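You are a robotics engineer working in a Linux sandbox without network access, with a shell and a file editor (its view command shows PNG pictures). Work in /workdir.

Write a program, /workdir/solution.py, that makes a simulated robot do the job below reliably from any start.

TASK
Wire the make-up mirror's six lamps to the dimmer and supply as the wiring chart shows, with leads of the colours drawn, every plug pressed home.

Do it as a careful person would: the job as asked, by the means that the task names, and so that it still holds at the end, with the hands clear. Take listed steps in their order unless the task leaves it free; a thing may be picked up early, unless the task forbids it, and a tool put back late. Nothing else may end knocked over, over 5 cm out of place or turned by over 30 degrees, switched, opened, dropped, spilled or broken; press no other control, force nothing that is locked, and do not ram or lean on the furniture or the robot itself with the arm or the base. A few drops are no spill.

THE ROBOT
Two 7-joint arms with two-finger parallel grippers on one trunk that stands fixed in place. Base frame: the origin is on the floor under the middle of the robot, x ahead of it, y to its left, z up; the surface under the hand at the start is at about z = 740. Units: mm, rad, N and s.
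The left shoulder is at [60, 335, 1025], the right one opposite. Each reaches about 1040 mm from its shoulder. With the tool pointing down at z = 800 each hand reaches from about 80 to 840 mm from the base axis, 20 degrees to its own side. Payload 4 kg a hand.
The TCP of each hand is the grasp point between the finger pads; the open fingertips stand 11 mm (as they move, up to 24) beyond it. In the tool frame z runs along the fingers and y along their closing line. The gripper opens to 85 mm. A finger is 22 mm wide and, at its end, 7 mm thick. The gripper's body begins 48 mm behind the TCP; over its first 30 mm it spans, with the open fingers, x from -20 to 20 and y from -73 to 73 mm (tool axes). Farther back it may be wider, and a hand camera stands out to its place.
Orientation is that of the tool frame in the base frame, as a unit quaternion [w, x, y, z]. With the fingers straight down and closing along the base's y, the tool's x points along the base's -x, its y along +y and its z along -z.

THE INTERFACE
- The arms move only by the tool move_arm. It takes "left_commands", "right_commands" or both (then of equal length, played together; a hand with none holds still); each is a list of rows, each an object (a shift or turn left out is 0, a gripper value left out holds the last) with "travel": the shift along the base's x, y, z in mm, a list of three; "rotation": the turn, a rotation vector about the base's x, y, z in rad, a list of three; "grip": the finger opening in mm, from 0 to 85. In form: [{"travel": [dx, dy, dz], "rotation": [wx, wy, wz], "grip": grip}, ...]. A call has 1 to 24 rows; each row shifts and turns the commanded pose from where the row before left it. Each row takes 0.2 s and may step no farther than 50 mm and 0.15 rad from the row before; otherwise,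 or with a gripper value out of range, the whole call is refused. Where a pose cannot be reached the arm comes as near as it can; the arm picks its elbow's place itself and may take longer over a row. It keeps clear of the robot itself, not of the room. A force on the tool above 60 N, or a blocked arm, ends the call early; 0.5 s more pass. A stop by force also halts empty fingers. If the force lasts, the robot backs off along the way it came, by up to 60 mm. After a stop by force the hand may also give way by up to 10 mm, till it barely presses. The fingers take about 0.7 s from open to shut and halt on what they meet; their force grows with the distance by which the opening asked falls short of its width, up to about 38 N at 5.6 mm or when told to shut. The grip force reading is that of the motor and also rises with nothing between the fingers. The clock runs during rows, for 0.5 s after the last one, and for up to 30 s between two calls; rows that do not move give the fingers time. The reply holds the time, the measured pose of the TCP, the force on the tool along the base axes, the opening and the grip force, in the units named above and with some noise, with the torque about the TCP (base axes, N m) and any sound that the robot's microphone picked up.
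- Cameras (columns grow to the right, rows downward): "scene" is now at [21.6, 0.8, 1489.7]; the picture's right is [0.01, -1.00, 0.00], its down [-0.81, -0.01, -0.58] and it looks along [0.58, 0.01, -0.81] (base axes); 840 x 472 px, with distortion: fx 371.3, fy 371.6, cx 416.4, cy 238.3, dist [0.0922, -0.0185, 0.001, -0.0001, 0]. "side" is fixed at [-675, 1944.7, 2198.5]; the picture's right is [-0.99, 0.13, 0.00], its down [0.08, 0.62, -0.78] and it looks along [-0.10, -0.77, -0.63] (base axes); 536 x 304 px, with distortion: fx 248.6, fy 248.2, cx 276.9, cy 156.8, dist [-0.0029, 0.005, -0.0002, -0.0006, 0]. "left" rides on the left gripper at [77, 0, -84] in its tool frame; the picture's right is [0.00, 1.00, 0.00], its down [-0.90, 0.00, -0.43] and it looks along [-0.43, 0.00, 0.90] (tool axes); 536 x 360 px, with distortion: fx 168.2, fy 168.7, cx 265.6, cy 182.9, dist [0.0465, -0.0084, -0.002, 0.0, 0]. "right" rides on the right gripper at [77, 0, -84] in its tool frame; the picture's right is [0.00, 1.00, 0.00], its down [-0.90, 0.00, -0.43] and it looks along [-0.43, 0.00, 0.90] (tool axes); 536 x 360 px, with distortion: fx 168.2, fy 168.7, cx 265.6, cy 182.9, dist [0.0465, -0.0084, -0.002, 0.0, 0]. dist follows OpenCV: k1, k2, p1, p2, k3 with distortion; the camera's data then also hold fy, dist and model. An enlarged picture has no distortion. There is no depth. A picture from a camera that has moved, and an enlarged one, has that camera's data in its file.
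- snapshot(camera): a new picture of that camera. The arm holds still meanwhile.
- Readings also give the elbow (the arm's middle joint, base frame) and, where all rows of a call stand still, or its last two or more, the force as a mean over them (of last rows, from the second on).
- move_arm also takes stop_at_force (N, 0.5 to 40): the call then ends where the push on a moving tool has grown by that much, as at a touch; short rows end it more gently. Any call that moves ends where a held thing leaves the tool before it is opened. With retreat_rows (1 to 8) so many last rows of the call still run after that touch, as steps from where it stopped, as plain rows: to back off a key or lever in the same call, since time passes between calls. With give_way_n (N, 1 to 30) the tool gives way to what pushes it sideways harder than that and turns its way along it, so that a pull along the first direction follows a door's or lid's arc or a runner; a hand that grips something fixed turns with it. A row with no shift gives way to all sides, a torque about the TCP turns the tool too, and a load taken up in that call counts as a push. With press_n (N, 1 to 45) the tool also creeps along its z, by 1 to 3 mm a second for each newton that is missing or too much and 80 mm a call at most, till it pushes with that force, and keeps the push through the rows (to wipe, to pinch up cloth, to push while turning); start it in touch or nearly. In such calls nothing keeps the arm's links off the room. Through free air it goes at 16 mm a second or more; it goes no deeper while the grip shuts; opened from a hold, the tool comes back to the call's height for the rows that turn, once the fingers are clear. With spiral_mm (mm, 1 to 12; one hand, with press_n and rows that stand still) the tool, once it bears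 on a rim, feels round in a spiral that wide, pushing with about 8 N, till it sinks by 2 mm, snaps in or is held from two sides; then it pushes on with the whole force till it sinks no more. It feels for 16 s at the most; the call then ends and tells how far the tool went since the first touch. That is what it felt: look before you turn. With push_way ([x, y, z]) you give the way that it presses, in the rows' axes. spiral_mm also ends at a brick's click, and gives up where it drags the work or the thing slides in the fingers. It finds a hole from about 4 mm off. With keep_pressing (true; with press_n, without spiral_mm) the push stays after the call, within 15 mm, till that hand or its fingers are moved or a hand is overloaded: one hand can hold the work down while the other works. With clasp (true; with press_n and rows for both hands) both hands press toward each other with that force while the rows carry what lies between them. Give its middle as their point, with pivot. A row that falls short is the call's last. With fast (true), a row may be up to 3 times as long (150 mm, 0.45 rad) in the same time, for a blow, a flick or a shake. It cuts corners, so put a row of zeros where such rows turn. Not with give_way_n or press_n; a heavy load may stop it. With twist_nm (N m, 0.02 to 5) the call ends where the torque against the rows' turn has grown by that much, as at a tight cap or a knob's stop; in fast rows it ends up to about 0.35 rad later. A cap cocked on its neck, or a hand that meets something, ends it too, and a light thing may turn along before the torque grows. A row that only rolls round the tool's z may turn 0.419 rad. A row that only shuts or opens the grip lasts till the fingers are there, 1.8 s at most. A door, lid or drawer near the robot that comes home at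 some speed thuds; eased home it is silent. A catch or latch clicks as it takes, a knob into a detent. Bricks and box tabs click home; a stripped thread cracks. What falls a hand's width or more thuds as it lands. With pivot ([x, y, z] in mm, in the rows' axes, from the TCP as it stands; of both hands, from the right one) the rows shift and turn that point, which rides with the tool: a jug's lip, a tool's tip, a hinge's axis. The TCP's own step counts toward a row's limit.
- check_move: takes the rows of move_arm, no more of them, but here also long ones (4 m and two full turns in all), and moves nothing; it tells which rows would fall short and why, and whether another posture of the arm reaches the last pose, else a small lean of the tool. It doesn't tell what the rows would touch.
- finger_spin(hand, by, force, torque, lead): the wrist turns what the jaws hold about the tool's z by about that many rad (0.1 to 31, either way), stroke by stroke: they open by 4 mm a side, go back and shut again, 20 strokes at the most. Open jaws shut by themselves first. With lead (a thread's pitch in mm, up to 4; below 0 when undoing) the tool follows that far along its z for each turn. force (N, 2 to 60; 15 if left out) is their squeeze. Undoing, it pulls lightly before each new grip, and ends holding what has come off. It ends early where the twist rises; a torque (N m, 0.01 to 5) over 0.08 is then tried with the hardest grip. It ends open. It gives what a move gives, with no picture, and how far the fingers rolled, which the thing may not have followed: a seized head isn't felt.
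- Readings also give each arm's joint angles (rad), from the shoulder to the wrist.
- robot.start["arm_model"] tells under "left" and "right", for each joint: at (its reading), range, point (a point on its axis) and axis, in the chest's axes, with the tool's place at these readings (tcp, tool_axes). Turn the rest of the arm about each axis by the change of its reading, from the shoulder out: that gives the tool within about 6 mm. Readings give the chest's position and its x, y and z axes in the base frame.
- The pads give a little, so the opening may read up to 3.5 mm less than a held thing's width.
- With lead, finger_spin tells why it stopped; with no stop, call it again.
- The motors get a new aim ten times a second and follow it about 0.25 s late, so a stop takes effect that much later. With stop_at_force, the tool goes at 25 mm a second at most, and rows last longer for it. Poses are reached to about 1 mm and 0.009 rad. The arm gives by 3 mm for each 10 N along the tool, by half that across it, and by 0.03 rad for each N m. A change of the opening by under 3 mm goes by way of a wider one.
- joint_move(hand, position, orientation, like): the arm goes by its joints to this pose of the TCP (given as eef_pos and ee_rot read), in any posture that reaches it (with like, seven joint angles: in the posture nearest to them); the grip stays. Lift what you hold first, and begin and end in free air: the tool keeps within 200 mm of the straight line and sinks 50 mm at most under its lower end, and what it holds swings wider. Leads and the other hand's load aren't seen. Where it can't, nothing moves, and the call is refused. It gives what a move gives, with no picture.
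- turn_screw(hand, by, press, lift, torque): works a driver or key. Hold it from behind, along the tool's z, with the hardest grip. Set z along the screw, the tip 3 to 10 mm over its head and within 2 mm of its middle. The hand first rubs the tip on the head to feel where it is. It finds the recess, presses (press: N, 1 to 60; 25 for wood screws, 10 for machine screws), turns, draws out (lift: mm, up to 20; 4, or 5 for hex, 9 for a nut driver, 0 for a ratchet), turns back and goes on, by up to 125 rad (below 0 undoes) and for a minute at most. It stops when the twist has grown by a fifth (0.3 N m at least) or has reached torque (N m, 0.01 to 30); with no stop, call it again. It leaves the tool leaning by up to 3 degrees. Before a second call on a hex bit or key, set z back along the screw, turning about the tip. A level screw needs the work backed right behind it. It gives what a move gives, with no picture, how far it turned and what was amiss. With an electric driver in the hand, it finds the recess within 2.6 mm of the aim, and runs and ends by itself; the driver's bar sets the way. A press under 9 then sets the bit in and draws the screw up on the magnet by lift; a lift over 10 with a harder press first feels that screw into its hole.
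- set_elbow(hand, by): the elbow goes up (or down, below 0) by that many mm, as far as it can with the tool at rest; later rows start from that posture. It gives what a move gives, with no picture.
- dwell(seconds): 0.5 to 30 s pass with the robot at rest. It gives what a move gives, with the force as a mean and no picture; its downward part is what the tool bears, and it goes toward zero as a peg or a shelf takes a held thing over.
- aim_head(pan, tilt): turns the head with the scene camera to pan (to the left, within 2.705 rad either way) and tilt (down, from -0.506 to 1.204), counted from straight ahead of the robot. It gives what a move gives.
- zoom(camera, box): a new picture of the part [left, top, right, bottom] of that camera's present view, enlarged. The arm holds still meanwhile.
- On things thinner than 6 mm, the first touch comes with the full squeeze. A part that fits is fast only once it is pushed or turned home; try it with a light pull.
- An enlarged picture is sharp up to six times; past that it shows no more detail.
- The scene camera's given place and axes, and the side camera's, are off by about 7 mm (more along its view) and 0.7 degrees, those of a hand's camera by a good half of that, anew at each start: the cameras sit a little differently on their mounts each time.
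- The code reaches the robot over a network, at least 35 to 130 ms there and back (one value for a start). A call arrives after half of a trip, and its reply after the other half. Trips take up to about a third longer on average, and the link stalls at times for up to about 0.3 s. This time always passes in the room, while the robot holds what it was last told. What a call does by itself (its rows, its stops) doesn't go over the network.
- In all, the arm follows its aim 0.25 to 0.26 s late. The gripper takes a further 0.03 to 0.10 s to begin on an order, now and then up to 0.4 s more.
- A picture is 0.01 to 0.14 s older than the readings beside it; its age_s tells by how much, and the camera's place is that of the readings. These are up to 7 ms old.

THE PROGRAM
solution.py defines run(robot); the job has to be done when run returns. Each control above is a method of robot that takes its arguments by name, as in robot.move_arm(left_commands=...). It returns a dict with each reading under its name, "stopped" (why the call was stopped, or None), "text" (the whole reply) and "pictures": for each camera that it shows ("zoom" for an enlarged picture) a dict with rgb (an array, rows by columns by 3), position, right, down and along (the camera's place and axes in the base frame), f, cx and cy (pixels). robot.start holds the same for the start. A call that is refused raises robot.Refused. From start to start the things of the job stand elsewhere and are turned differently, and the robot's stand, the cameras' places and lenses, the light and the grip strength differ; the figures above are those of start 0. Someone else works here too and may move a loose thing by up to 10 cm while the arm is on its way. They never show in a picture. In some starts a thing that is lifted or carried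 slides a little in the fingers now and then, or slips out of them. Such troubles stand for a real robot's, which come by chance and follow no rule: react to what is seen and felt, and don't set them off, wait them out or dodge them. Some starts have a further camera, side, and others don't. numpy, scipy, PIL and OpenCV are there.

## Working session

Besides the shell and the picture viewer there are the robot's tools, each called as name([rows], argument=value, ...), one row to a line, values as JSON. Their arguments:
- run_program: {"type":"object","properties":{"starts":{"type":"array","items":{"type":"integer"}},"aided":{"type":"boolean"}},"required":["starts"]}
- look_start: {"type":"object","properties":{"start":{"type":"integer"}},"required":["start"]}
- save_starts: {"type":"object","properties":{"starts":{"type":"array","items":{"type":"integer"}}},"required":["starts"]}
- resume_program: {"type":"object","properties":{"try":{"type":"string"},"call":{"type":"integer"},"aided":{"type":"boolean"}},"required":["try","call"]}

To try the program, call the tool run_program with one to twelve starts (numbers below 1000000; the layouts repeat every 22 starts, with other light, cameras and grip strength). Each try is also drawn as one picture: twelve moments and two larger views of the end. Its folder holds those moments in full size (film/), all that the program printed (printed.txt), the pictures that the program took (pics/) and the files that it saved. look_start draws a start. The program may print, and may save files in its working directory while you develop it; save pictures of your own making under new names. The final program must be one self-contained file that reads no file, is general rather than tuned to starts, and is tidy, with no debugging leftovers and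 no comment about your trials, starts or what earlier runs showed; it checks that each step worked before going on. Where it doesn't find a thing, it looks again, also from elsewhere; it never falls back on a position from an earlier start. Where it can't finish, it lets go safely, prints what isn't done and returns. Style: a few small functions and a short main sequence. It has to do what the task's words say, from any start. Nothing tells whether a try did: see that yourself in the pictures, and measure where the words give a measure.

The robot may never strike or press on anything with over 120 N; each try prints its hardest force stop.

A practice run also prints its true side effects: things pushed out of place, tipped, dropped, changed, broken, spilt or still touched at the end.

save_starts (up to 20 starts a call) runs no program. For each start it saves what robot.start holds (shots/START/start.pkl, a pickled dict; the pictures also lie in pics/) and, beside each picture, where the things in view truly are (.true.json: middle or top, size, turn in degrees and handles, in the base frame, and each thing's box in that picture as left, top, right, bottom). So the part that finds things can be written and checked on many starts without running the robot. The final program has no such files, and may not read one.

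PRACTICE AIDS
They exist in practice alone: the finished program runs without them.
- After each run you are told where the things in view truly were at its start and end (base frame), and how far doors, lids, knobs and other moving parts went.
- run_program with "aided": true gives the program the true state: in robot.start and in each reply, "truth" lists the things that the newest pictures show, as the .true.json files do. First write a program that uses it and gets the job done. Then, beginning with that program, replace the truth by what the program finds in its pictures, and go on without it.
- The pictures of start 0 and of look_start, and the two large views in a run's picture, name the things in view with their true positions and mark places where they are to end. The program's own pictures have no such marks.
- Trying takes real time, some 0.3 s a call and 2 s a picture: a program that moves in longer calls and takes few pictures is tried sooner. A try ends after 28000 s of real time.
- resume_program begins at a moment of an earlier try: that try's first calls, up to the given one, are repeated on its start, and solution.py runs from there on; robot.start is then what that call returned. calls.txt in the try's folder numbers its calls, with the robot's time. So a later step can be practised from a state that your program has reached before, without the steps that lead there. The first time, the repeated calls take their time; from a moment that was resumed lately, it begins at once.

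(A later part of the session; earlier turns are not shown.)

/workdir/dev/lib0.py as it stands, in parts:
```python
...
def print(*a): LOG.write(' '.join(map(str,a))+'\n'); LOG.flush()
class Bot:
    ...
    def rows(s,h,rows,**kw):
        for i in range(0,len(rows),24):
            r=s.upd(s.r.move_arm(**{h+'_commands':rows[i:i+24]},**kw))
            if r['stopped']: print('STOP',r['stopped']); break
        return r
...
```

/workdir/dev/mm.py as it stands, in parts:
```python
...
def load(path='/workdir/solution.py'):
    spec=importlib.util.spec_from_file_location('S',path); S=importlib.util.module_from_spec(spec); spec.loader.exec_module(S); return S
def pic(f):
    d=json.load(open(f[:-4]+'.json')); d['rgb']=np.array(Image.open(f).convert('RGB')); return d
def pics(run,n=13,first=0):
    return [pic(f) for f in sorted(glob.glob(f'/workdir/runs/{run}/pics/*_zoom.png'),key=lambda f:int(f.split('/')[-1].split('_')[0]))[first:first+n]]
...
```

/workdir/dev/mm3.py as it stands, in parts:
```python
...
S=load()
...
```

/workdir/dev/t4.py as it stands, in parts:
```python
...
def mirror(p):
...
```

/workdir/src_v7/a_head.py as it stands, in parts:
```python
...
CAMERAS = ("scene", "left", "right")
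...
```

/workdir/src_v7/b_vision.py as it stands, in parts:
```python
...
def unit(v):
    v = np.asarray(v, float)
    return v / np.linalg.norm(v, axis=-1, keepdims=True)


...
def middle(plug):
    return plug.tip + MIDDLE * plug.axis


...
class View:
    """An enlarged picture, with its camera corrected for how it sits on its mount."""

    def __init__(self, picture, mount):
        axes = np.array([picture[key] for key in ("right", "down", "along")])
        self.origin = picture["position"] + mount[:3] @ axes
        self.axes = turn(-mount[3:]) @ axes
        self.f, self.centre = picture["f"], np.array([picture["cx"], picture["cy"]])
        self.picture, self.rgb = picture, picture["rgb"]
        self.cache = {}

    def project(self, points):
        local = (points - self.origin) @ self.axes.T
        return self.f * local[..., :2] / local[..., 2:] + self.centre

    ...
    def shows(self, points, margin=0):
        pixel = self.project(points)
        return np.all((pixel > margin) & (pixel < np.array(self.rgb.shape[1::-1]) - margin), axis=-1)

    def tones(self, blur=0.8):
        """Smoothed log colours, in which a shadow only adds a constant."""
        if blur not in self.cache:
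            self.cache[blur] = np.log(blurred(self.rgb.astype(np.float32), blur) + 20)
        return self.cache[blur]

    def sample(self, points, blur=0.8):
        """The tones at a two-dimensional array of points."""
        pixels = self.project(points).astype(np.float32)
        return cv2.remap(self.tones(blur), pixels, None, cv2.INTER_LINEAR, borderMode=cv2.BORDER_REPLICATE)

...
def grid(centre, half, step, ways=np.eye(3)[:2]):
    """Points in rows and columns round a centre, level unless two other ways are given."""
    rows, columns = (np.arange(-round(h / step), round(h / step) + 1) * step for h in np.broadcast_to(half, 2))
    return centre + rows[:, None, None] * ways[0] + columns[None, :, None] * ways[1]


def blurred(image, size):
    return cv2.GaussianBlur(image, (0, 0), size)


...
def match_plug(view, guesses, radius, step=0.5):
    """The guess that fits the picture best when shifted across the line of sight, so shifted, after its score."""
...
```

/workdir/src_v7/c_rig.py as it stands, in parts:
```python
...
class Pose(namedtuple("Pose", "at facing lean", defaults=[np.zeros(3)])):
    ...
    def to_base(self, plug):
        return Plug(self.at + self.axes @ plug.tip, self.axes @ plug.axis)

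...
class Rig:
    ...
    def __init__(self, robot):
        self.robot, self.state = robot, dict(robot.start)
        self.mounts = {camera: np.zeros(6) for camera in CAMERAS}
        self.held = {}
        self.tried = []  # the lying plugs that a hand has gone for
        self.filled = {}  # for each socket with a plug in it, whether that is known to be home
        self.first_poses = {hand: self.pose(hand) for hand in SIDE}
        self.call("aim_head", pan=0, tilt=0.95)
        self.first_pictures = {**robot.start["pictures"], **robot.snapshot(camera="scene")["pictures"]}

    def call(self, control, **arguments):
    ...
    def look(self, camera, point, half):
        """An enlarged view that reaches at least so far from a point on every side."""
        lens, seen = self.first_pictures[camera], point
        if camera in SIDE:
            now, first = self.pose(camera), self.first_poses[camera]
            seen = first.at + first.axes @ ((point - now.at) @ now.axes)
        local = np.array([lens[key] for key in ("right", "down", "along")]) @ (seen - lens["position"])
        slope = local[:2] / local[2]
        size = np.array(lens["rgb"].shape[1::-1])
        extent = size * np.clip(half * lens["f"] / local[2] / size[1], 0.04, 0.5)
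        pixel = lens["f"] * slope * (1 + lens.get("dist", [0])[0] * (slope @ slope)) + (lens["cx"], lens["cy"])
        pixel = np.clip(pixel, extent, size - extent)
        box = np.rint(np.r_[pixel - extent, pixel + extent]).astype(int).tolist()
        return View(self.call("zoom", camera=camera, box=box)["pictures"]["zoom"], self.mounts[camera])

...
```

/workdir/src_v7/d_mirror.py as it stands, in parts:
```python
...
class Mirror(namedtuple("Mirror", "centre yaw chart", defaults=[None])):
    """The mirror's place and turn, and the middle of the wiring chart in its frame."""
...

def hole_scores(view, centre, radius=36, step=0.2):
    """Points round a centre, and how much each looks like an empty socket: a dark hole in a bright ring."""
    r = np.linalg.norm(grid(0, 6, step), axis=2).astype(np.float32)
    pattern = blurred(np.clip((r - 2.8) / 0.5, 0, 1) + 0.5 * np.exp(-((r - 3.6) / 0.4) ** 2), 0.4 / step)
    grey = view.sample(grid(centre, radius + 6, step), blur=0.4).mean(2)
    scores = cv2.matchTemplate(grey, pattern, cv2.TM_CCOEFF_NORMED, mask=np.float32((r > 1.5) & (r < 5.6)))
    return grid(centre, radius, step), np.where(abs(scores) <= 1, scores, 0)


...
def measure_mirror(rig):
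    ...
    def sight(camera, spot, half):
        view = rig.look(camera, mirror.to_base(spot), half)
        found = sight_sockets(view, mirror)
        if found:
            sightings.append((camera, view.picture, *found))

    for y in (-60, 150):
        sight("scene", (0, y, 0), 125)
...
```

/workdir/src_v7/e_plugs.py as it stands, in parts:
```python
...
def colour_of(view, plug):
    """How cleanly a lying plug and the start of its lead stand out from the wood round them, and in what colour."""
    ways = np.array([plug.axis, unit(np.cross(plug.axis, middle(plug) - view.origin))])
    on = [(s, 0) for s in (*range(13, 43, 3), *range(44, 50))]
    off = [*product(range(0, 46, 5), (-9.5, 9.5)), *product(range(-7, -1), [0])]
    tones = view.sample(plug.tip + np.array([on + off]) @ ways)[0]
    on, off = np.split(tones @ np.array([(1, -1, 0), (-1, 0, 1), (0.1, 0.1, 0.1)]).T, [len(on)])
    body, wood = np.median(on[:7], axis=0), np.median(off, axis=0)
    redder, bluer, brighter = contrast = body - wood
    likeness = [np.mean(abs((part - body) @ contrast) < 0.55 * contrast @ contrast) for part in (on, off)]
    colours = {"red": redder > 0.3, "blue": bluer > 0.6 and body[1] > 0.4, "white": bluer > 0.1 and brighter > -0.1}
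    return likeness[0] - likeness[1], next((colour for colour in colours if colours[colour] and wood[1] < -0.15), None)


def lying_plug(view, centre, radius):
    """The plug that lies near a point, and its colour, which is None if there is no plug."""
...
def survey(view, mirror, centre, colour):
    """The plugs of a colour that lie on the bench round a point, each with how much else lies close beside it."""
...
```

```bash
cd /workdir/dev; cat > c3.py <<'E'
import sys; sys.argv=sys.argv[:1]
from mm3 import *
import pickle
np.set_printoptions(precision=2)
C=pickle.load(open('cals.pkl','rb')); seen=set(); rows=[]; G={}
for run,(m,mounts) in C.items():
    m=S.Mirror(*m); P=pics(run); per={}
    for c,p in zip(['scene']*2+['left']*5+['right']*5,P[1:]):
        v=S.View(p,mounts[c]); pts=m.to_base(S.grid(0,(120,180),4))
        t=np.exp(v.sample(pts))[v.shows(pts)]-20
        a=np.median(t/np.maximum(t.mean(1,keepdims=True),1),0)
        per.setdefault(c,[]).append(np.r_[np.log(a[0]/a[1]),np.log(a[2]/a[0]),np.median(t)])
    G[run]=per
    if run.split('_')[1] in seen: continue
    seen.add(run.split('_')[1])
    for c in per: rows.append((run,c,np.mean(per[c],0),np.std(per[c],0)))
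A=np.array([r[2] for r in rows]); print(len(A),'mean',A.mean(0),'std',A.std(0),'min',A.min(0),'max',A.max(0),'within',np.mean([r[3] for r in rows],0),np.max([r[3] for r in rows],0))
for k in list(np.argsort(A[:,1])[:4])+list(np.argsort(A[:,1])[-6:]): print(rows[k])
pickle.dump(G,open('casts.pkl','wb'))
E
time python3 c3.py
```

```text
207 mean [ 0.05 -0.09 79.6 ] std [ 0.04  0.07 12.81] min [-0.22 -0.29 56.26] max [  0.17   0.36 114.54] within [0.   0.01 4.6 ] [ 0.02  0.03 13.37]
('041_start111', 'scene', array([ 0.17, -0.29, 64.48], dtype=float32), array([0.  , 0.  , 2.06], dtype=float32))
('047_start243', 'scene', array([ 0.14, -0.26, 62.91], dtype=float32), array([0.  , 0.  , 1.73], dtype=float32))
('051_start2003', 'scene', array([ 0.14, -0.26, 71.06], dtype=float32), array([0.  , 0.  , 2.17], dtype=float32))
('047_start256', 'right', array([ 0.14, -0.25, 90.48], dtype=float32), array([0.01, 0.01, 7.68], dtype=float32))
('037_start57', 'right', array([-0.03,  0.03, 98.43], dtype=float32), array([0.  , 0.01, 2.46], dtype=float32))
('041_start121', 'left', array([-0.03,  0.03, 93.19], dtype=float32), array([0.  , 0.01, 8.83], dtype=float32))
('035_start15', 'right', array([-0.03,  0.04, 86.84], dtype=float32), array([0.  , 0.01, 3.56], dtype=float32))
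('047_start208', 'left', array([-0.04,  0.08, 81.06], dtype=float32), array([0.01, 0.01, 6.61], dtype=float32))
('051_start2000', 'left', array([-0.18,  0.26, 94.64], dtype=float32), array([ 0.01,  0.01, 11.11], dtype=float32))
('047_start208', 'scene', array([-0.22,  0.36, 67.27], dtype=float32), array([0. , 0. , 1.1], dtype=float32))
real	0m11.786s
user	0m11.418s
sys	0m0.447s
```

```bash
cd /workdir; python3 - <<'E'
def sub(p,a,b):
    s=open(p).read(); assert s.count(a)==1,(p,a,s.count(a)); open(p,'w').write(s.replace(a,b))
sub('src/b_vision.py','''    """An enlarged picture, with its camera corrected for how it sits on its mount."""

    def __init__(self, picture, mount):''','''    """An enlarged picture, corrected for how its camera sits on its mount and for its colour cast."""

    def __init__(self, picture, mount, cast=1.0):''')
sub('src/b_vision.py','self.picture, self.rgb = picture, picture["rgb"]','self.picture, self.rgb, self.cast = picture, picture["rgb"], cast')
sub('src/b_vision.py','blurred(self.rgb.astype(np.float32), blur)','blurred(self.rgb / np.float32(self.cast), blur)')
sub('src/c_rig.py','''        self.held = {}
''','''        self.casts = {camera: np.ones(3) for camera in CAMERAS}
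        self.held = {}
''')
sub('src/c_rig.py','''        return View(self.call("zoom", camera=camera, box=box)["pictures"]["zoom"], self.mounts[camera])''','''        picture = self.call("zoom", camera=camera, box=box)["pictures"]["zoom"]
        return View(picture, self.mounts[camera], self.casts[camera])''')
sub('src/d_mirror.py','''def hole_scores(''','''def colour_cast(view, mirror):
    """The tint in which a camera shows the mirror, which is all grey and white."""
    points = mirror.to_base(grid(0, (120, 180), 4))
    columns, rows = view.project(points[view.shows(points)]).astype(int).T
    colours = view.rgb[rows, columns] + 1.0
    return np.median(colours / colours.mean(1, keepdims=True), axis=0)


def hole_scores(''')
sub('src/d_mirror.py','''            sightings.append((camera, view.picture, *found))
''','''            sightings.append((camera, view.picture, *found))
            rig.casts[camera] = colour_cast(view, mirror)
''')
E
./mk.sh; python3 -c "
import numpy as np; print(np.__version__, (np.zeros((2,2,3),np.uint8)/np.float32(1.0)).dtype,(np.zeros((2,2,3),np.uint8)/np.float32(np.ones(3))).dtype)"
cd dev; cat > c4.py <<'E'
import sys; sys.argv=sys.argv[:1]
from mm3 import *
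import pickle
from itertools import product
from multiprocessing import Pool
np.set_printoptions(precision=2)
C=pickle.load(open('cals.pkl','rb'))
def files(run): return sorted(glob.glob(f'/workdir/runs/{run}/pics/*_zoom.png'),key=lambda f:int(f.split('/')[-1].split('_')[0]))
def casts(run):
    m,mounts=C[run]; m=S.Mirror(*m); P=pics(run)
    return {c:S.colour_cast(S.View(P[k],mounts[c]),m) for c,k in (('scene',2),('left',7),('right',12))}
def feats(view,plug):
    ways=np.array([plug.axis,S.unit(np.cross(plug.axis,S.middle(plug)-view.origin))])
    on=[(s,0) for s in (*range(13,43,3),*range(44,50))]; off=[*product(range(0,46,5),(-9.5,9.5)),*product(range(-7,-1),[0])]
    tones=view.sample(plug.tip+np.array([on+off])@ways)[0]
    on,off=np.split(tones@np.array([(1,-1,0),(-1,0,1),(0.1,0.1,0.1)]).T,[len(on)])
    body,wood=np.median(on[:7],axis=0),np.median(off,axis=0); return np.r_[body-wood,body[:2],wood[:2]]
REC=[]
_c=S.colour_of
def job(run):
    m,mounts=C[run]; m=S.Mirror(*m); K=casts(run); out=[]; F=files(run)
    if len(F)<20: return out
    for f in F[14:]:
        d=json.load(open(f[:-4]+'.json'))
        if d['position'][2]<960 and d['along'][2]<-0.7 and len(out)<9:
            cam='left' if d['position'][1]>m.centre[1] else 'right'
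            v=S.View(pic(f),mounts[cam],K[cam]); h,w=v.rgb.shape[:2]; r=np.r_[(np.array([w,h])/2-v.centre)/v.f,1]@v.axes; c=v.origin+r*(745.5-v.origin[2])/r[2]
            plug,col=S.lying_plug(v,c,12); out.append((run,f[-13:],'close',col,S.match_plug(v,[plug],1,0.4)[0],S.colour_of(v,plug)[0],feats(v,plug),S.middle(plug)))
    spots=m.to_base([(*s,S.BODY_R-S.SOCKET_HEIGHT) for s in S.SURVEY_SPOTS])
    lp=S.lying_plug
    def spy(v,c,r):
        plug,col=lp(v,c,r); e,l=S.match_plug(v,[plug],1,0.4)[0],S.colour_of(v,plug)[0]
        if e>0.42 and e+l>1.1: out.append((run,f[-13:],'surv',col,e,l,feats(v,plug),S.middle(plug)))
        return plug,col
    S.lying_plug=spy
    for f,s in zip(F[14:18],spots): S.survey(S.View(pic(f),mounts['scene'],K['scene']),m,s,'white')
    S.lying_plug=lp
    return out
if __name__=='__main__':
    cv2.setNumThreads(1); runs=list({r.split('_')[1]:r for r in C if r>='037' and not r.startswith('047')}.values())
    with Pool(2) as p: R=sum(p.map(job,runs),[])
    pickle.dump(R,open('feats.pkl','wb')); print(len(runs),len(R))
E
time OMP_NUM_THREADS=1 timeout 570 python3 c4.py
```

```text
1077 solution.py
2.3.5 float32 float32
58 1159
real	2m25.549s
user	4m7.724s
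sys	0m1.314s
```

```bash
cd /workdir/dev; cat > c5.py <<'E'
import pickle,json,glob,numpy as np
np.set_printoptions(precision=2,suppress=True,linewidth=200)
R=pickle.load(open('feats.pkl','rb'))
T={}
for s in range(200,222):
    L=[]
    for f in glob.glob(f'/workdir/shots/{s}/pics/*.true.json'):
        L+=[(t['name'].split()[0],tuple(t['centre'])) for t in json.load(open(f))['things'] if 'barrel plug' in t['name']]
    T[s%22]=list(set(L))
G={}
for run,f,kind,col,e,l,ft,c in R:
    L=T[int(run.split('start')[1])%22]; d,n=min((np.linalg.norm(np.array(p)-c),n) for n,p in L)
    G.setdefault((kind,n if d<5 else 'other',col),[]).append((run,f,np.r_[e,e+l,ft],c))
print('e e+l redder bluer brighter bodyR bodyB woodR woodB')
for k in sorted(G,key=str):
    A=np.array([g[2] for g in G[k]]); print(k,len(A)); 
    if len(A)>25: print('   min',A.min(0)); print('   max',A.max(0))
    else:
        for g in G[k][:25]: print('   ',g[0],g[1],g[2],g[3][:2].round())
E
python3 c5.py
```

```text
e e+l redder bluer brighter bodyR bodyB woodR woodB
('close', 'blue', 'blue') 57
   min [ 0.7   1.7  -0.57  1.11 -0.05 -0.44  0.81  0.1  -0.34]
   max [ 0.8   1.8  -0.48  1.27  0.   -0.35  0.94  0.14 -0.24]
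('close', 'other', 'blue') 1
    041_start114 /360_zoom.png [ 0.71  1.71 -0.35  0.9  -0.08 -0.28  0.73  0.07 -0.18] [407. -30.]
('close', 'other', 'red') 2
    048_start1006 /361_zoom.png [ 0.74  1.67  0.64 -0.48 -0.07  0.77 -0.81  0.13 -0.33] [674. 363.]
    048_start1006 /390_zoom.png [ 0.67  1.67  0.57 -0.41 -0.1   0.71 -0.71  0.14 -0.3 ] [306.  31.]
('close', 'other', 'white') 130
   min [ 0.58  1.58 -0.17  0.24 -0.02 -0.03 -0.07  0.11 -0.39]
   max [ 0.86  1.86 -0.11  0.41  0.21  0.03  0.05  0.16 -0.27]
('close', 'other', None) 1
    037_start64 /459_zoom.png [ 0.25  0.48 -0.04  0.06  0.09  0.02 -0.06  0.06 -0.12] [810. 282.]
('close', 'red', 'red') 54
   min [ 0.66  1.66  0.58 -0.55 -0.1   0.72 -0.9   0.1  -0.39]
   max [ 0.76  1.76  0.69 -0.42 -0.03  0.84 -0.77  0.16 -0.26]
('close', 'white', 'white') 170
   min [ 0.7   1.7  -0.16  0.27  0.12 -0.05 -0.04  0.1  -0.38]
   max [ 0.88  1.88 -0.13  0.39  0.19  0.01  0.08  0.16 -0.26]
('surv', 'blue', 'blue') 148
   min [ 0.54  1.36 -0.49  0.83 -0.03 -0.39  0.54  0.08 -0.32]
   max [ 0.69  1.69 -0.32  1.14  0.09 -0.22  0.85  0.12 -0.25]
('surv', 'blue', None) 1
    051_start2008 /045_zoom.png [ 0.57  1.19 -0.5   1.17 -0.05 -0.4   0.88  0.1  -0.28] [610. 322.]
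('surv', 'other', 'blue') 1
    048_start1002 /041_zoom.png [ 0.56  1.5  -0.36  0.89  0.07 -0.25  0.6   0.11 -0.3 ] [630. 364.]
('surv', 'other', 'red') 2
    051_start2000 /044_zoom.png [ 0.52  1.52  0.68 -0.54 -0.1   0.8  -0.87  0.11 -0.32] [731. 303.]
    051_start2004 /043_zoom.png [ 0.56  1.56  0.7  -0.55 -0.09  0.83 -0.9   0.13 -0.35] [774. 330.]
('surv', 'other', 'white') 169
   min [ 0.5   1.46 -0.17  0.35  0.14 -0.09  0.04  0.06 -0.38]
   max [ 0.8   1.8  -0.15  0.43  0.23 -0.03  0.13  0.13 -0.27]
('surv', 'other', None) 121
   min [ 0.42  1.11 -0.43 -0.1  -0.26 -0.34 -0.81 -0.06 -0.76]
   max [0.62 1.55 0.04 1.05 0.3  0.18 0.77 0.14 0.09]
('surv', 'red', 'red') 50
   min [ 0.51  1.27  0.38 -0.54 -0.09  0.49 -0.86  0.1  -0.36]
   max [ 0.66  1.66  0.67 -0.17  0.05  0.78 -0.5   0.13 -0.31]
('surv', 'red', None) 1
    048_start1002 /042_zoom.png [ 0.56  1.12  0.67 -0.51 -0.11  0.79 -0.85  0.12 -0.35] [780. 369.]
('surv', 'white', 'white') 251
   min [ 0.59  1.31 -0.2   0.29  0.12 -0.13  0.03  0.07 -0.33]
   max [ 0.79  1.79 -0.13  0.42  0.2  -0.03  0.17  0.12 -0.22]
```

```bash
cd /workdir/dev; cat >> c5.py <<'E'
print('----')
for g in G[('surv','other',None)]:
    e,el,redder,bluer,brighter,br,bb,wr,wb=g[2]
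    if e>0.45 and el>1.18 and (redder>0.25 or bluer>0.5 and bb>0.3 or bluer>0.08 and brighter>-0.12): print(g[0],g[1],g[2],g[3][:2].round())
print('----')
for g in sorted(G[('close','other','white')],key=lambda g:g[2][4])[:4]: print(g[0],g[1],g[2],g[3][:2].round())
E
python3 c5.py | sed -n '/----/,$p'
```

```text
----
040_start101 /042_zoom.png [ 0.53  1.22 -0.16  0.38  0.17 -0.05  0.06  0.11 -0.33] [ 615. -332.]
048_start1000 /043_zoom.png [ 0.5   1.19 -0.16  0.4   0.15 -0.06  0.08  0.1  -0.32] [724. 263.]
048_start1001 /041_zoom.png [ 0.45  1.22 -0.29  0.7  -0.17 -0.34  0.76 -0.05  0.06] [ 934. -172.]
048_start1009 /043_zoom.png [ 0.49  1.19 -0.16  0.41  0.15 -0.05  0.07  0.11 -0.34] [778. 264.]
051_start2001 /042_zoom.png [ 0.46  1.23 -0.28  0.69 -0.17 -0.34  0.77 -0.06  0.08] [ 945. -172.]
051_start2009 /039_zoom.png [ 0.46  1.23 -0.27  0.66 -0.17 -0.33  0.74 -0.06  0.08] [ 940. -155.]
----
040_start104 /448_zoom.png [ 0.79  1.79 -0.11  0.26 -0.02  0.02 -0.05  0.14 -0.31] [ 695. -293.]
040_start104 /431_zoom.png [ 0.68  1.68 -0.12  0.25  0.05  0.01 -0.03  0.13 -0.28] [ 680. -277.]
039_start3 /148_zoom.png [ 0.71  1.71 -0.11  0.24  0.05  0.03 -0.07  0.14 -0.31] [ 359. -137.]
040_start104 /465_zoom.png [ 0.8   1.8  -0.15  0.33  0.08  0.   -0.01  0.15 -0.35] [ 662. -258.]
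```

```bash
cd /workdir; sed -i 's/wood\[1\] < -0.15/wood[1] < -0.1/' src/e_plugs.py; ./mk.sh; cat dev/camq.py
```

```text
1077 solution.py
import glob,cv2,numpy as np
from PIL import Image
rows=[]
dirs=[(int(d.split('/')[1]),d) for d in glob.glob('shots/*')]+[(int(d.split('start')[1]),d) for d in glob.glob('runs/04[01]_*')]
for s,d in dirs:
    for c in ('scene','left','right'):
        im=np.array(Image.open(f'{d}/pics/000_{c}.png').convert('RGB')).astype('f'); g=im.mean(2)
        def grad(x): return np.hypot(*np.gradient(x))
        g1,g2=grad(cv2.GaussianBlur(g,(0,0),0.4)),grad(cv2.GaussianBlur(g,(0,0),2))
        sharp=np.percentile(g1,99.5)/np.percentile(g2,99.5)
        t=np.log(cv2.GaussianBlur(im,(0,0),2)+20); wood=(t[...,0]-t[...,2]>0.2)&(t[...,0]-t[...,2]<0.9)&(g>50)
        noise=np.median(abs(g-cv2.medianBlur(g,3).astype('f')+0*g)) if 0 else np.median(abs(g-cv2.GaussianBlur(g,(0,0),1)))
        rows.append((s,c,sharp,noise,np.median(g[wood]),np.median((t[...,2]-t[...,0])[wood]),np.median((t[...,0]-t[...,1])[wood])))
for k,name in zip(range(2,7),('sharp','noise','bright','bluer','redder')):
    for kind in (('scene',),('left','right')):
        r=sorted([x for x in rows if x[1] in kind],key=lambda x:x[k])
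        f=lambda x:f"{x[0]}{x[1][0]}:{x[k]:.2f}"
        print(name,*map(f,r[:5]),'..',f"{r[len(r)//2][k]:.2f}",'..',*map(f,r[-5:]))
```

save_starts(starts=[300,301,302,303,304,305,306,307,308,309,310,311,312,313,314,315,316,317,318,319])

```text
shots/300: start.pkl, pics/000_scene.true.json, pics/000_right.true.json, pics/000_left.true.json, pics/000_side.true.json
shots/301: start.pkl, pics/000_scene.true.json, pics/000_right.true.json, pics/000_left.true.json, pics/000_side.true.json
shots/302: start.pkl, pics/000_scene.true.json, pics/000_right.true.json, pics/000_left.true.json, pics/000_side.true.json
shots/303: start.pkl, pics/000_scene.true.json, pics/000_right.true.json, pics/000_left.true.json, pics/000_side.true.json
shots/304: start.pkl, pics/000_scene.true.json, pics/000_right.true.json, pics/000_left.true.json, pics/000_side.true.json
shots/305: start.pkl, pics/000_scene.true.json, pics/000_right.true.json, pics/000_left.true.json, pics/000_side.true.json
shots/306: start.pkl, pics/000_scene.true.json, pics/000_right.true.json, pics/000_left.true.json, pics/000_side.true.json
shots/307: start.pkl, pics/000_scene.true.json, pics/000_right.true.json, pics/000_left.true.json, pics/000_side.true.json
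shots/308: start.pkl, pics/000_scene.true.json, pics/000_right.true.json, pics/000_left.true.json, pics/000_side.true.json
shots/309: start.pkl, pics/000_scene.true.json, pics/000_right.true.json, pics/000_left.true.json, pics/000_side.true.json
shots/310: start.pkl, pics/000_scene.true.json, pics/000_right.true.json, pics/000_left.true.json, pics/000_side.true.json
shots/311: start.pkl, pics/000_scene.true.json, pics/000_right.true.json, pics/000_left.true.json, pics/000_side.true.json
shots/312: start.pkl, pics/000_scene.true.json, pics/000_right.true.json, pics/000_left.true.json, pics/000_side.true.json
shots/313: start.pkl, pics/000_scene.true.json, pics/000_right.true.json, pics/000_left.true.json, pics/000_side.true.json
shots/314: start.pkl, pics/000_scene.true.json, pics/000_right.true.json, pics/000_left.true.json, pics/000_side.true.json
shots/315: start.pkl, pics/000_scene.true.json, pics/000_right.true.json, pics/000_left.true.json, pics/000_side.true.json
shots/316: start.pkl, pics/000_scene.true.json, pics/000_right.true.json, pics/000_left.true.json, pics/000_side.true.json
shots/317: start.pkl, pics/000_scene.true.json, pics/000_right.true.json, pics/000_left.true.json, pics/000_side.true.json
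shots/318: start.pkl, pics/000_scene.true.json, pics/000_right.true.json, pics/000_left.true.json, pics/000_side.true.json
shots/319: start.pkl, pics/000_scene.true.json, pics/000_right.true.json, pics/000_left.true.json, pics/000_side.true.json
```

```bash
df -h /workdir | tail -1
```

```text
/dev/vda        252G   16G   66G  19% /
```

```bash
cd /workdir; cat > dev/camq2.py <<'E'
import glob,cv2,json,numpy as np
from PIL import Image
rows=[]
for d in glob.glob('shots/*'):
    s=int(d.split('/')[1])
    for c in ('scene','left','right'):
        im=np.array(Image.open(f'{d}/pics/000_{c}.png').convert('RGB')).astype('f'); g=im.mean(2)
        B=[t['box'] for t in json.load(open(f'{d}/pics/000_{c}.true.json'))['things'] if 'mirror' in t['name']]
        if not B: print('no',s,c); continue
        l,t,r,b=np.maximum(B[0],0); p=im[t:b,l:r].reshape(-1,3)+1; a=np.median(p/p.mean(1,keepdims=True),0)
        def grad(x): return np.hypot(*np.gradient(x))
        g1,g2=grad(cv2.GaussianBlur(g,(0,0),0.4)),grad(cv2.GaussianBlur(g,(0,0),2))
        sharp=np.percentile(g1,99.5)/np.percentile(g2,99.5)
        noise=np.median(abs(g-cv2.GaussianBlur(g,(0,0),1)))
        rows.append((s,c,sharp,noise,np.median(g),np.mean(g>245)*100,np.percentile(g,2),np.log(a[2]/a[0]),np.log(a[1]**2/a[0]/a[2])/2))
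for k,name in enumerate(('sharp','noise','bright','sat%','black','bluer','greener'),2):
    for kind in (('scene',),('left','right')):
        r=sorted([x for x in rows if x[1] in kind],key=lambda x:x[k])
        f=lambda x:f"{x[0]}{x[1][0]}:{x[k]:.2f}"
        print(name,*map(f,r[:5]),'..',f"{r[len(r)//2][k]:.2f}",'..',*map(f,r[-5:]))
E
python3 dev/camq2.py
```

```text
no 219 scene
no 219 left
no 219 right
no 3 scene
no 3 left
no 3 right
no 256 scene
no 256 left
no 256 right
no 248 scene
no 248 left
no 248 right
no 308 scene
no 308 left
no 308 right
no 251 scene
no 251 left
no 251 right
no 274 scene
no 274 left
no 274 right
no 245 scene
no 245 left
no 245 right
no 212 scene
no 212 left
no 212 right
no 239 scene
no 239 left
no 239 right
no 227 scene
no 227 left
no 227 right
no 277 scene
no 277 left
no 277 right
no 318 scene
no 318 left
no 318 right
no 298 scene
no 298 left
no 298 right
no 261 scene
no 261 left
no 261 right
no 243 scene
no 243 left
no 243 right
no 230 scene
no 230 left
no 230 right
no 233 scene
no 233 left
no 233 right
no 255 scene
no 255 left
no 255 right
no 8 scene
no 8 left
no 8 right
no 225 scene
no 225 left
no 225 right
no 231 scene
no 231 left
no 231 right
no 5 scene
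no 5 left
no 5 right
no 17 scene
no 17 left
no 17 right
no 265 scene
no 265 left
no 265 right
no 264 scene
no 264 left
no 264 right
no 278 scene
no 278 left
no 278 right
no 202 scene
no 202 left
no 202 right
no 283 scene
no 283 left
no 283 right
no 204 scene
no 204 left
no 204 right
no 271 scene
no 271 left
no 271 right
no 317 scene
no 317 left
no 317 right
no 207 scene
no 207 left
no 207 right
no 286 scene
no 286 left
no 286 right
no 272 scene
no 272 left
no 272 right
no 213 scene
no 213 left
no 213 right
no 21 scene
no 21 left
no 21 right
no 217 scene
no 217 left
no 217 right
no 253 scene
no 253 left
no 253 right
no 296 scene
no 296 left
no 296 right
no 284 scene
no 284 left
no 284 right
no 9 scene
no 9 left
no 9 right
no 300 scene
no 300 left
no 300 right
no 2 scene
no 2 left
no 2 right
no 210 scene
no 210 left
no 210 right
no 282 scene
no 282 left
no 282 right
no 301 scene
no 301 left
no 301 right
no 290 scene
no 290 left
no 290 right
no 313 scene
no 313 left
no 313 right
no 306 scene
no 306 left
no 306 right
no 11 scene
no 11 left
no 11 right
no 13 scene
no 13 left
no 13 right
no 319 scene
no 319 left
no 319 right
no 6 scene
no 6 left
no 6 right
no 203 scene
no 203 left
no 203 right
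no 211 scene
no 211 left
no 211 right
no 14 scene
no 14 left
no 14 right
no 237 scene
no 237 left
no 237 right
no 19 scene
no 19 left
no 19 right
no 252 scene
no 252 left
no 252 right
no 292 scene
no 292 left
no 292 right
no 270 scene
no 270 left
no 270 right
no 262 scene
no 262 left
no 262 right
no 201 scene
no 201 left
no 201 right
no 316 scene
no 316 left
no 316 right
no 221 scene
no 221 left
no 221 right
no 249 scene
no 249 left
no 249 right
no 223 scene
no 223 left
no 223 right
no 205 scene
no 205 left
no 205 right
no 291 scene
no 291 left
no 291 right
no 235 scene
no 235 left
no 235 right
no 315 scene
no 315 left
no 315 right
no 268 scene
no 268 left
no 268 right
no 299 scene
no 299 left
no 299 right
no 220 scene
no 220 left
no 220 right
no 275 scene
no 275 left
no 275 right
no 200 scene
no 200 left
no 200 right
no 305 scene
no 305 left
no 305 right
no 293 scene
no 293 left
no 293 right
no 218 scene
no 218 left
no 218 right
no 288 scene
no 288 left
no 288 right
no 234 scene
no 234 left
no 234 right
no 244 scene
no 244 left
no 244 right
no 263 scene
no 263 left
no 263 right
no 276 scene
no 276 left
no 276 right
no 215 scene
no 215 left
no 215 right
no 303 scene
no 303 left
no 303 right
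no 229 scene
no 229 left
no 229 right
no 267 scene
no 267 left
no 267 right
no 238 scene
no 238 left
no 238 right
no 302 scene
no 302 left
no 302 right
no 273 scene
no 273 left
no 273 right
no 314 scene
no 314 left
no 314 right
no 257 scene
no 257 left
no 257 right
no 242 scene
no 242 left
no 242 right
no 294 scene
no 294 left
no 294 right
no 236 scene
no 236 left
no 236 right
no 208 scene
no 208 left
no 208 right
no 310 scene
no 310 left
no 310 right
no 281 scene
no 281 left
no 281 right
no 7 scene
no 7 left
no 7 right
no 0 scene
no 0 left
no 0 right
no 209 scene
no 209 left
no 209 right
no 307 scene
no 307 left
no 307 right
no 311 scene
no 311 left
no 311 right
no 254 scene
no 254 left
no 254 right
no 279 scene
no 279 left
no 279 right
no 297 scene
no 297 left
no 297 right
no 287 scene
no 287 left
no 287 right
no 285 scene
no 285 left
no 285 right
no 226 scene
no 226 left
no 226 right
no 295 scene
no 295 left
no 295 right
no 222 scene
no 222 left
no 222 right
no 20 scene
no 20 left
no 20 right
no 280 scene
no 280 left
no 280 right
no 10 scene
no 10 left
no 10 right
no 206 scene
no 206 left
no 206 right
no 18 scene
no 18 left
no 18 right
no 304 scene
no 304 left
no 304 right
no 15 scene
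no 15 left
no 15 right
no 259 scene
no 259 left
no 259 right
no 216 scene
no 216 left
no 216 right
no 246 scene
no 246 left
no 246 right
no 232 scene
no 232 left
no 232 right
no 12 scene
no 12 left
no 12 right
no 16 scene
no 16 left
no 16 right
no 269 scene
no 269 left
no 269 right
no 289 scene
no 289 left
no 289 right
no 250 scene
no 250 left
no 250 right
no 4 scene
no 4 left
no 4 right
no 214 scene
no 214 left
no 214 right
no 258 scene
no 258 left
no 258 right
no 266 scene
no 266 left
no 266 right
no 309 scene
no 309 left
no 309 right
no 224 scene
no 224 left
no 224 right
no 260 scene
no 260 left
no 260 right
no 228 scene
no 228 left
no 228 right
no 1 scene
no 1 left
no 1 right
no 312 scene
no 312 left
no 312 right
no 240 scene
no 240 left
no 240 right
no 247 scene
no 247 left
no 247 right
no 241 scene
no 241 left
no 241 rightTraceback (most recent call last):
  File "/workdir/dev/camq2.py", line 20, in <module>
    print(name,*map(f,r[:5]),'..',f"{r[len(r)//2][k]:.2f}",'..',*map(f,r[-5:]))
                                     ~^^^^^^^^^^^
IndexError: list index out of range
```

```bash
cd /workdir; python3 - <<'E'
s=open('dev/camq2.py').read()
s=s.replace("rows=[]\n","rows=[]\nimport pickle,sys; sys.path.insert(0,'dev')\nM={int(r.split('start')[1])%22:v[0][0] for r,v in pickle.load(open('dev/cals.pkl','rb')).items()}\n")
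a=s.index("        B=[t"); b=s.index("a=np.median(p/")
s=s[:a]+"""        j=json.load(open(f'{d}/pics/000_{c}.json')); X=M[s%22]+np.array([(x,y,0) for x in range(-110,111,5) for y in range(-170,171,5)])
        q=(X-j['position'])@np.array([j['right'],j['down'],j['along']]).T; uv=(j['f']*q[:,:2]/q[:,2:]+(j['cx'],j['cy'])).astype(int)
        uv=uv[((uv>=0)&(uv<im.shape[1::-1])).all(1)]; p=im[uv[:,1],uv[:,0]]+1; p=p[p.mean(1)>40]; """+s[b:]
open('dev/camq2.py','w').write(s)
E
python3 dev/camq2.py 2>&1 | tail -16
```

```text
sharp 207s:2.31 304s:2.41 4s:2.43 309s:2.46 201s:2.47 .. 2.87 .. 236s:3.36 260s:3.37 10s:3.37 249s:3.37 319s:3.46
sharp 235l:1.70 231r:1.74 218r:1.76 232r:1.77 224l:1.79 .. 2.32 .. 301l:2.98 6l:2.99 288r:2.99 315l:3.04 206l:3.11
noise 245s:0.52 225s:0.53 313s:0.53 230s:0.53 18s:0.53 .. 0.57 .. 316s:0.63 264s:0.63 254s:0.64 9s:0.76 217s:0.84
noise 259r:0.50 15r:0.51 306r:0.51 203r:0.51 289r:0.51 .. 0.58 .. 201l:0.73 230l:0.74 260l:0.75 252l:0.76 228l:0.76
bright 245s:71.00 225s:73.67 293s:73.67 2s:74.67 303s:75.00 .. 87.33 .. 10s:102.00 219s:103.33 264s:111.33 9s:115.67 217s:168.33
bright 313r:78.00 7r:80.67 261r:84.00 275r:84.00 259r:84.00 .. 105.33 .. 260l:135.00 211l:137.67 255l:139.33 201l:142.33 252l:146.33
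sat% 274s:0.00 245s:0.00 212s:0.00 318s:0.00 243s:0.00 .. 0.01 .. 7s:0.37 254s:0.56 264s:0.62 9s:3.89 217s:12.40
sat% 3l:0.00 248r:0.00 308l:0.00 251l:0.00 274r:0.00 .. 0.05 .. 285r:3.13 316r:3.18 271r:3.35 5r:3.46 12r:3.62
black 259s:24.00 200s:25.00 288s:25.67 11s:26.00 229s:26.00 .. 33.00 .. 219s:42.33 201s:42.67 270s:45.33 9s:47.00 217s:57.67
black 265l:17.33 18l:17.33 281l:18.00 275r:18.33 273l:18.33 .. 24.33 .. 228l:32.00 230l:32.67 5r:33.67 316r:35.00 260l:35.33
bluer 266s:-0.28 252s:-0.28 243s:-0.27 201s:-0.26 303s:-0.25 .. -0.13 .. 265s:-0.02 293s:-0.02 295s:-0.01 0s:0.00 208s:0.35
bluer 256r:-0.37 243l:-0.32 243r:-0.28 220r:-0.28 247r:-0.28 .. -0.13 .. 4l:0.01 311l:0.02 0l:0.02 9l:0.02 208l:0.07
greener 266s:-0.04 257s:-0.04 232s:-0.04 221s:-0.04 252s:-0.04 .. -0.02 .. 309s:-0.00 13s:0.00 19s:0.00 0s:0.02 208s:0.04
greener 201l:-0.05 13r:-0.04 255l:-0.04 216r:-0.04 299r:-0.04 .. -0.01 .. 0l:0.01 16l:0.01 282l:0.02 302l:0.02 229r:0.02
```

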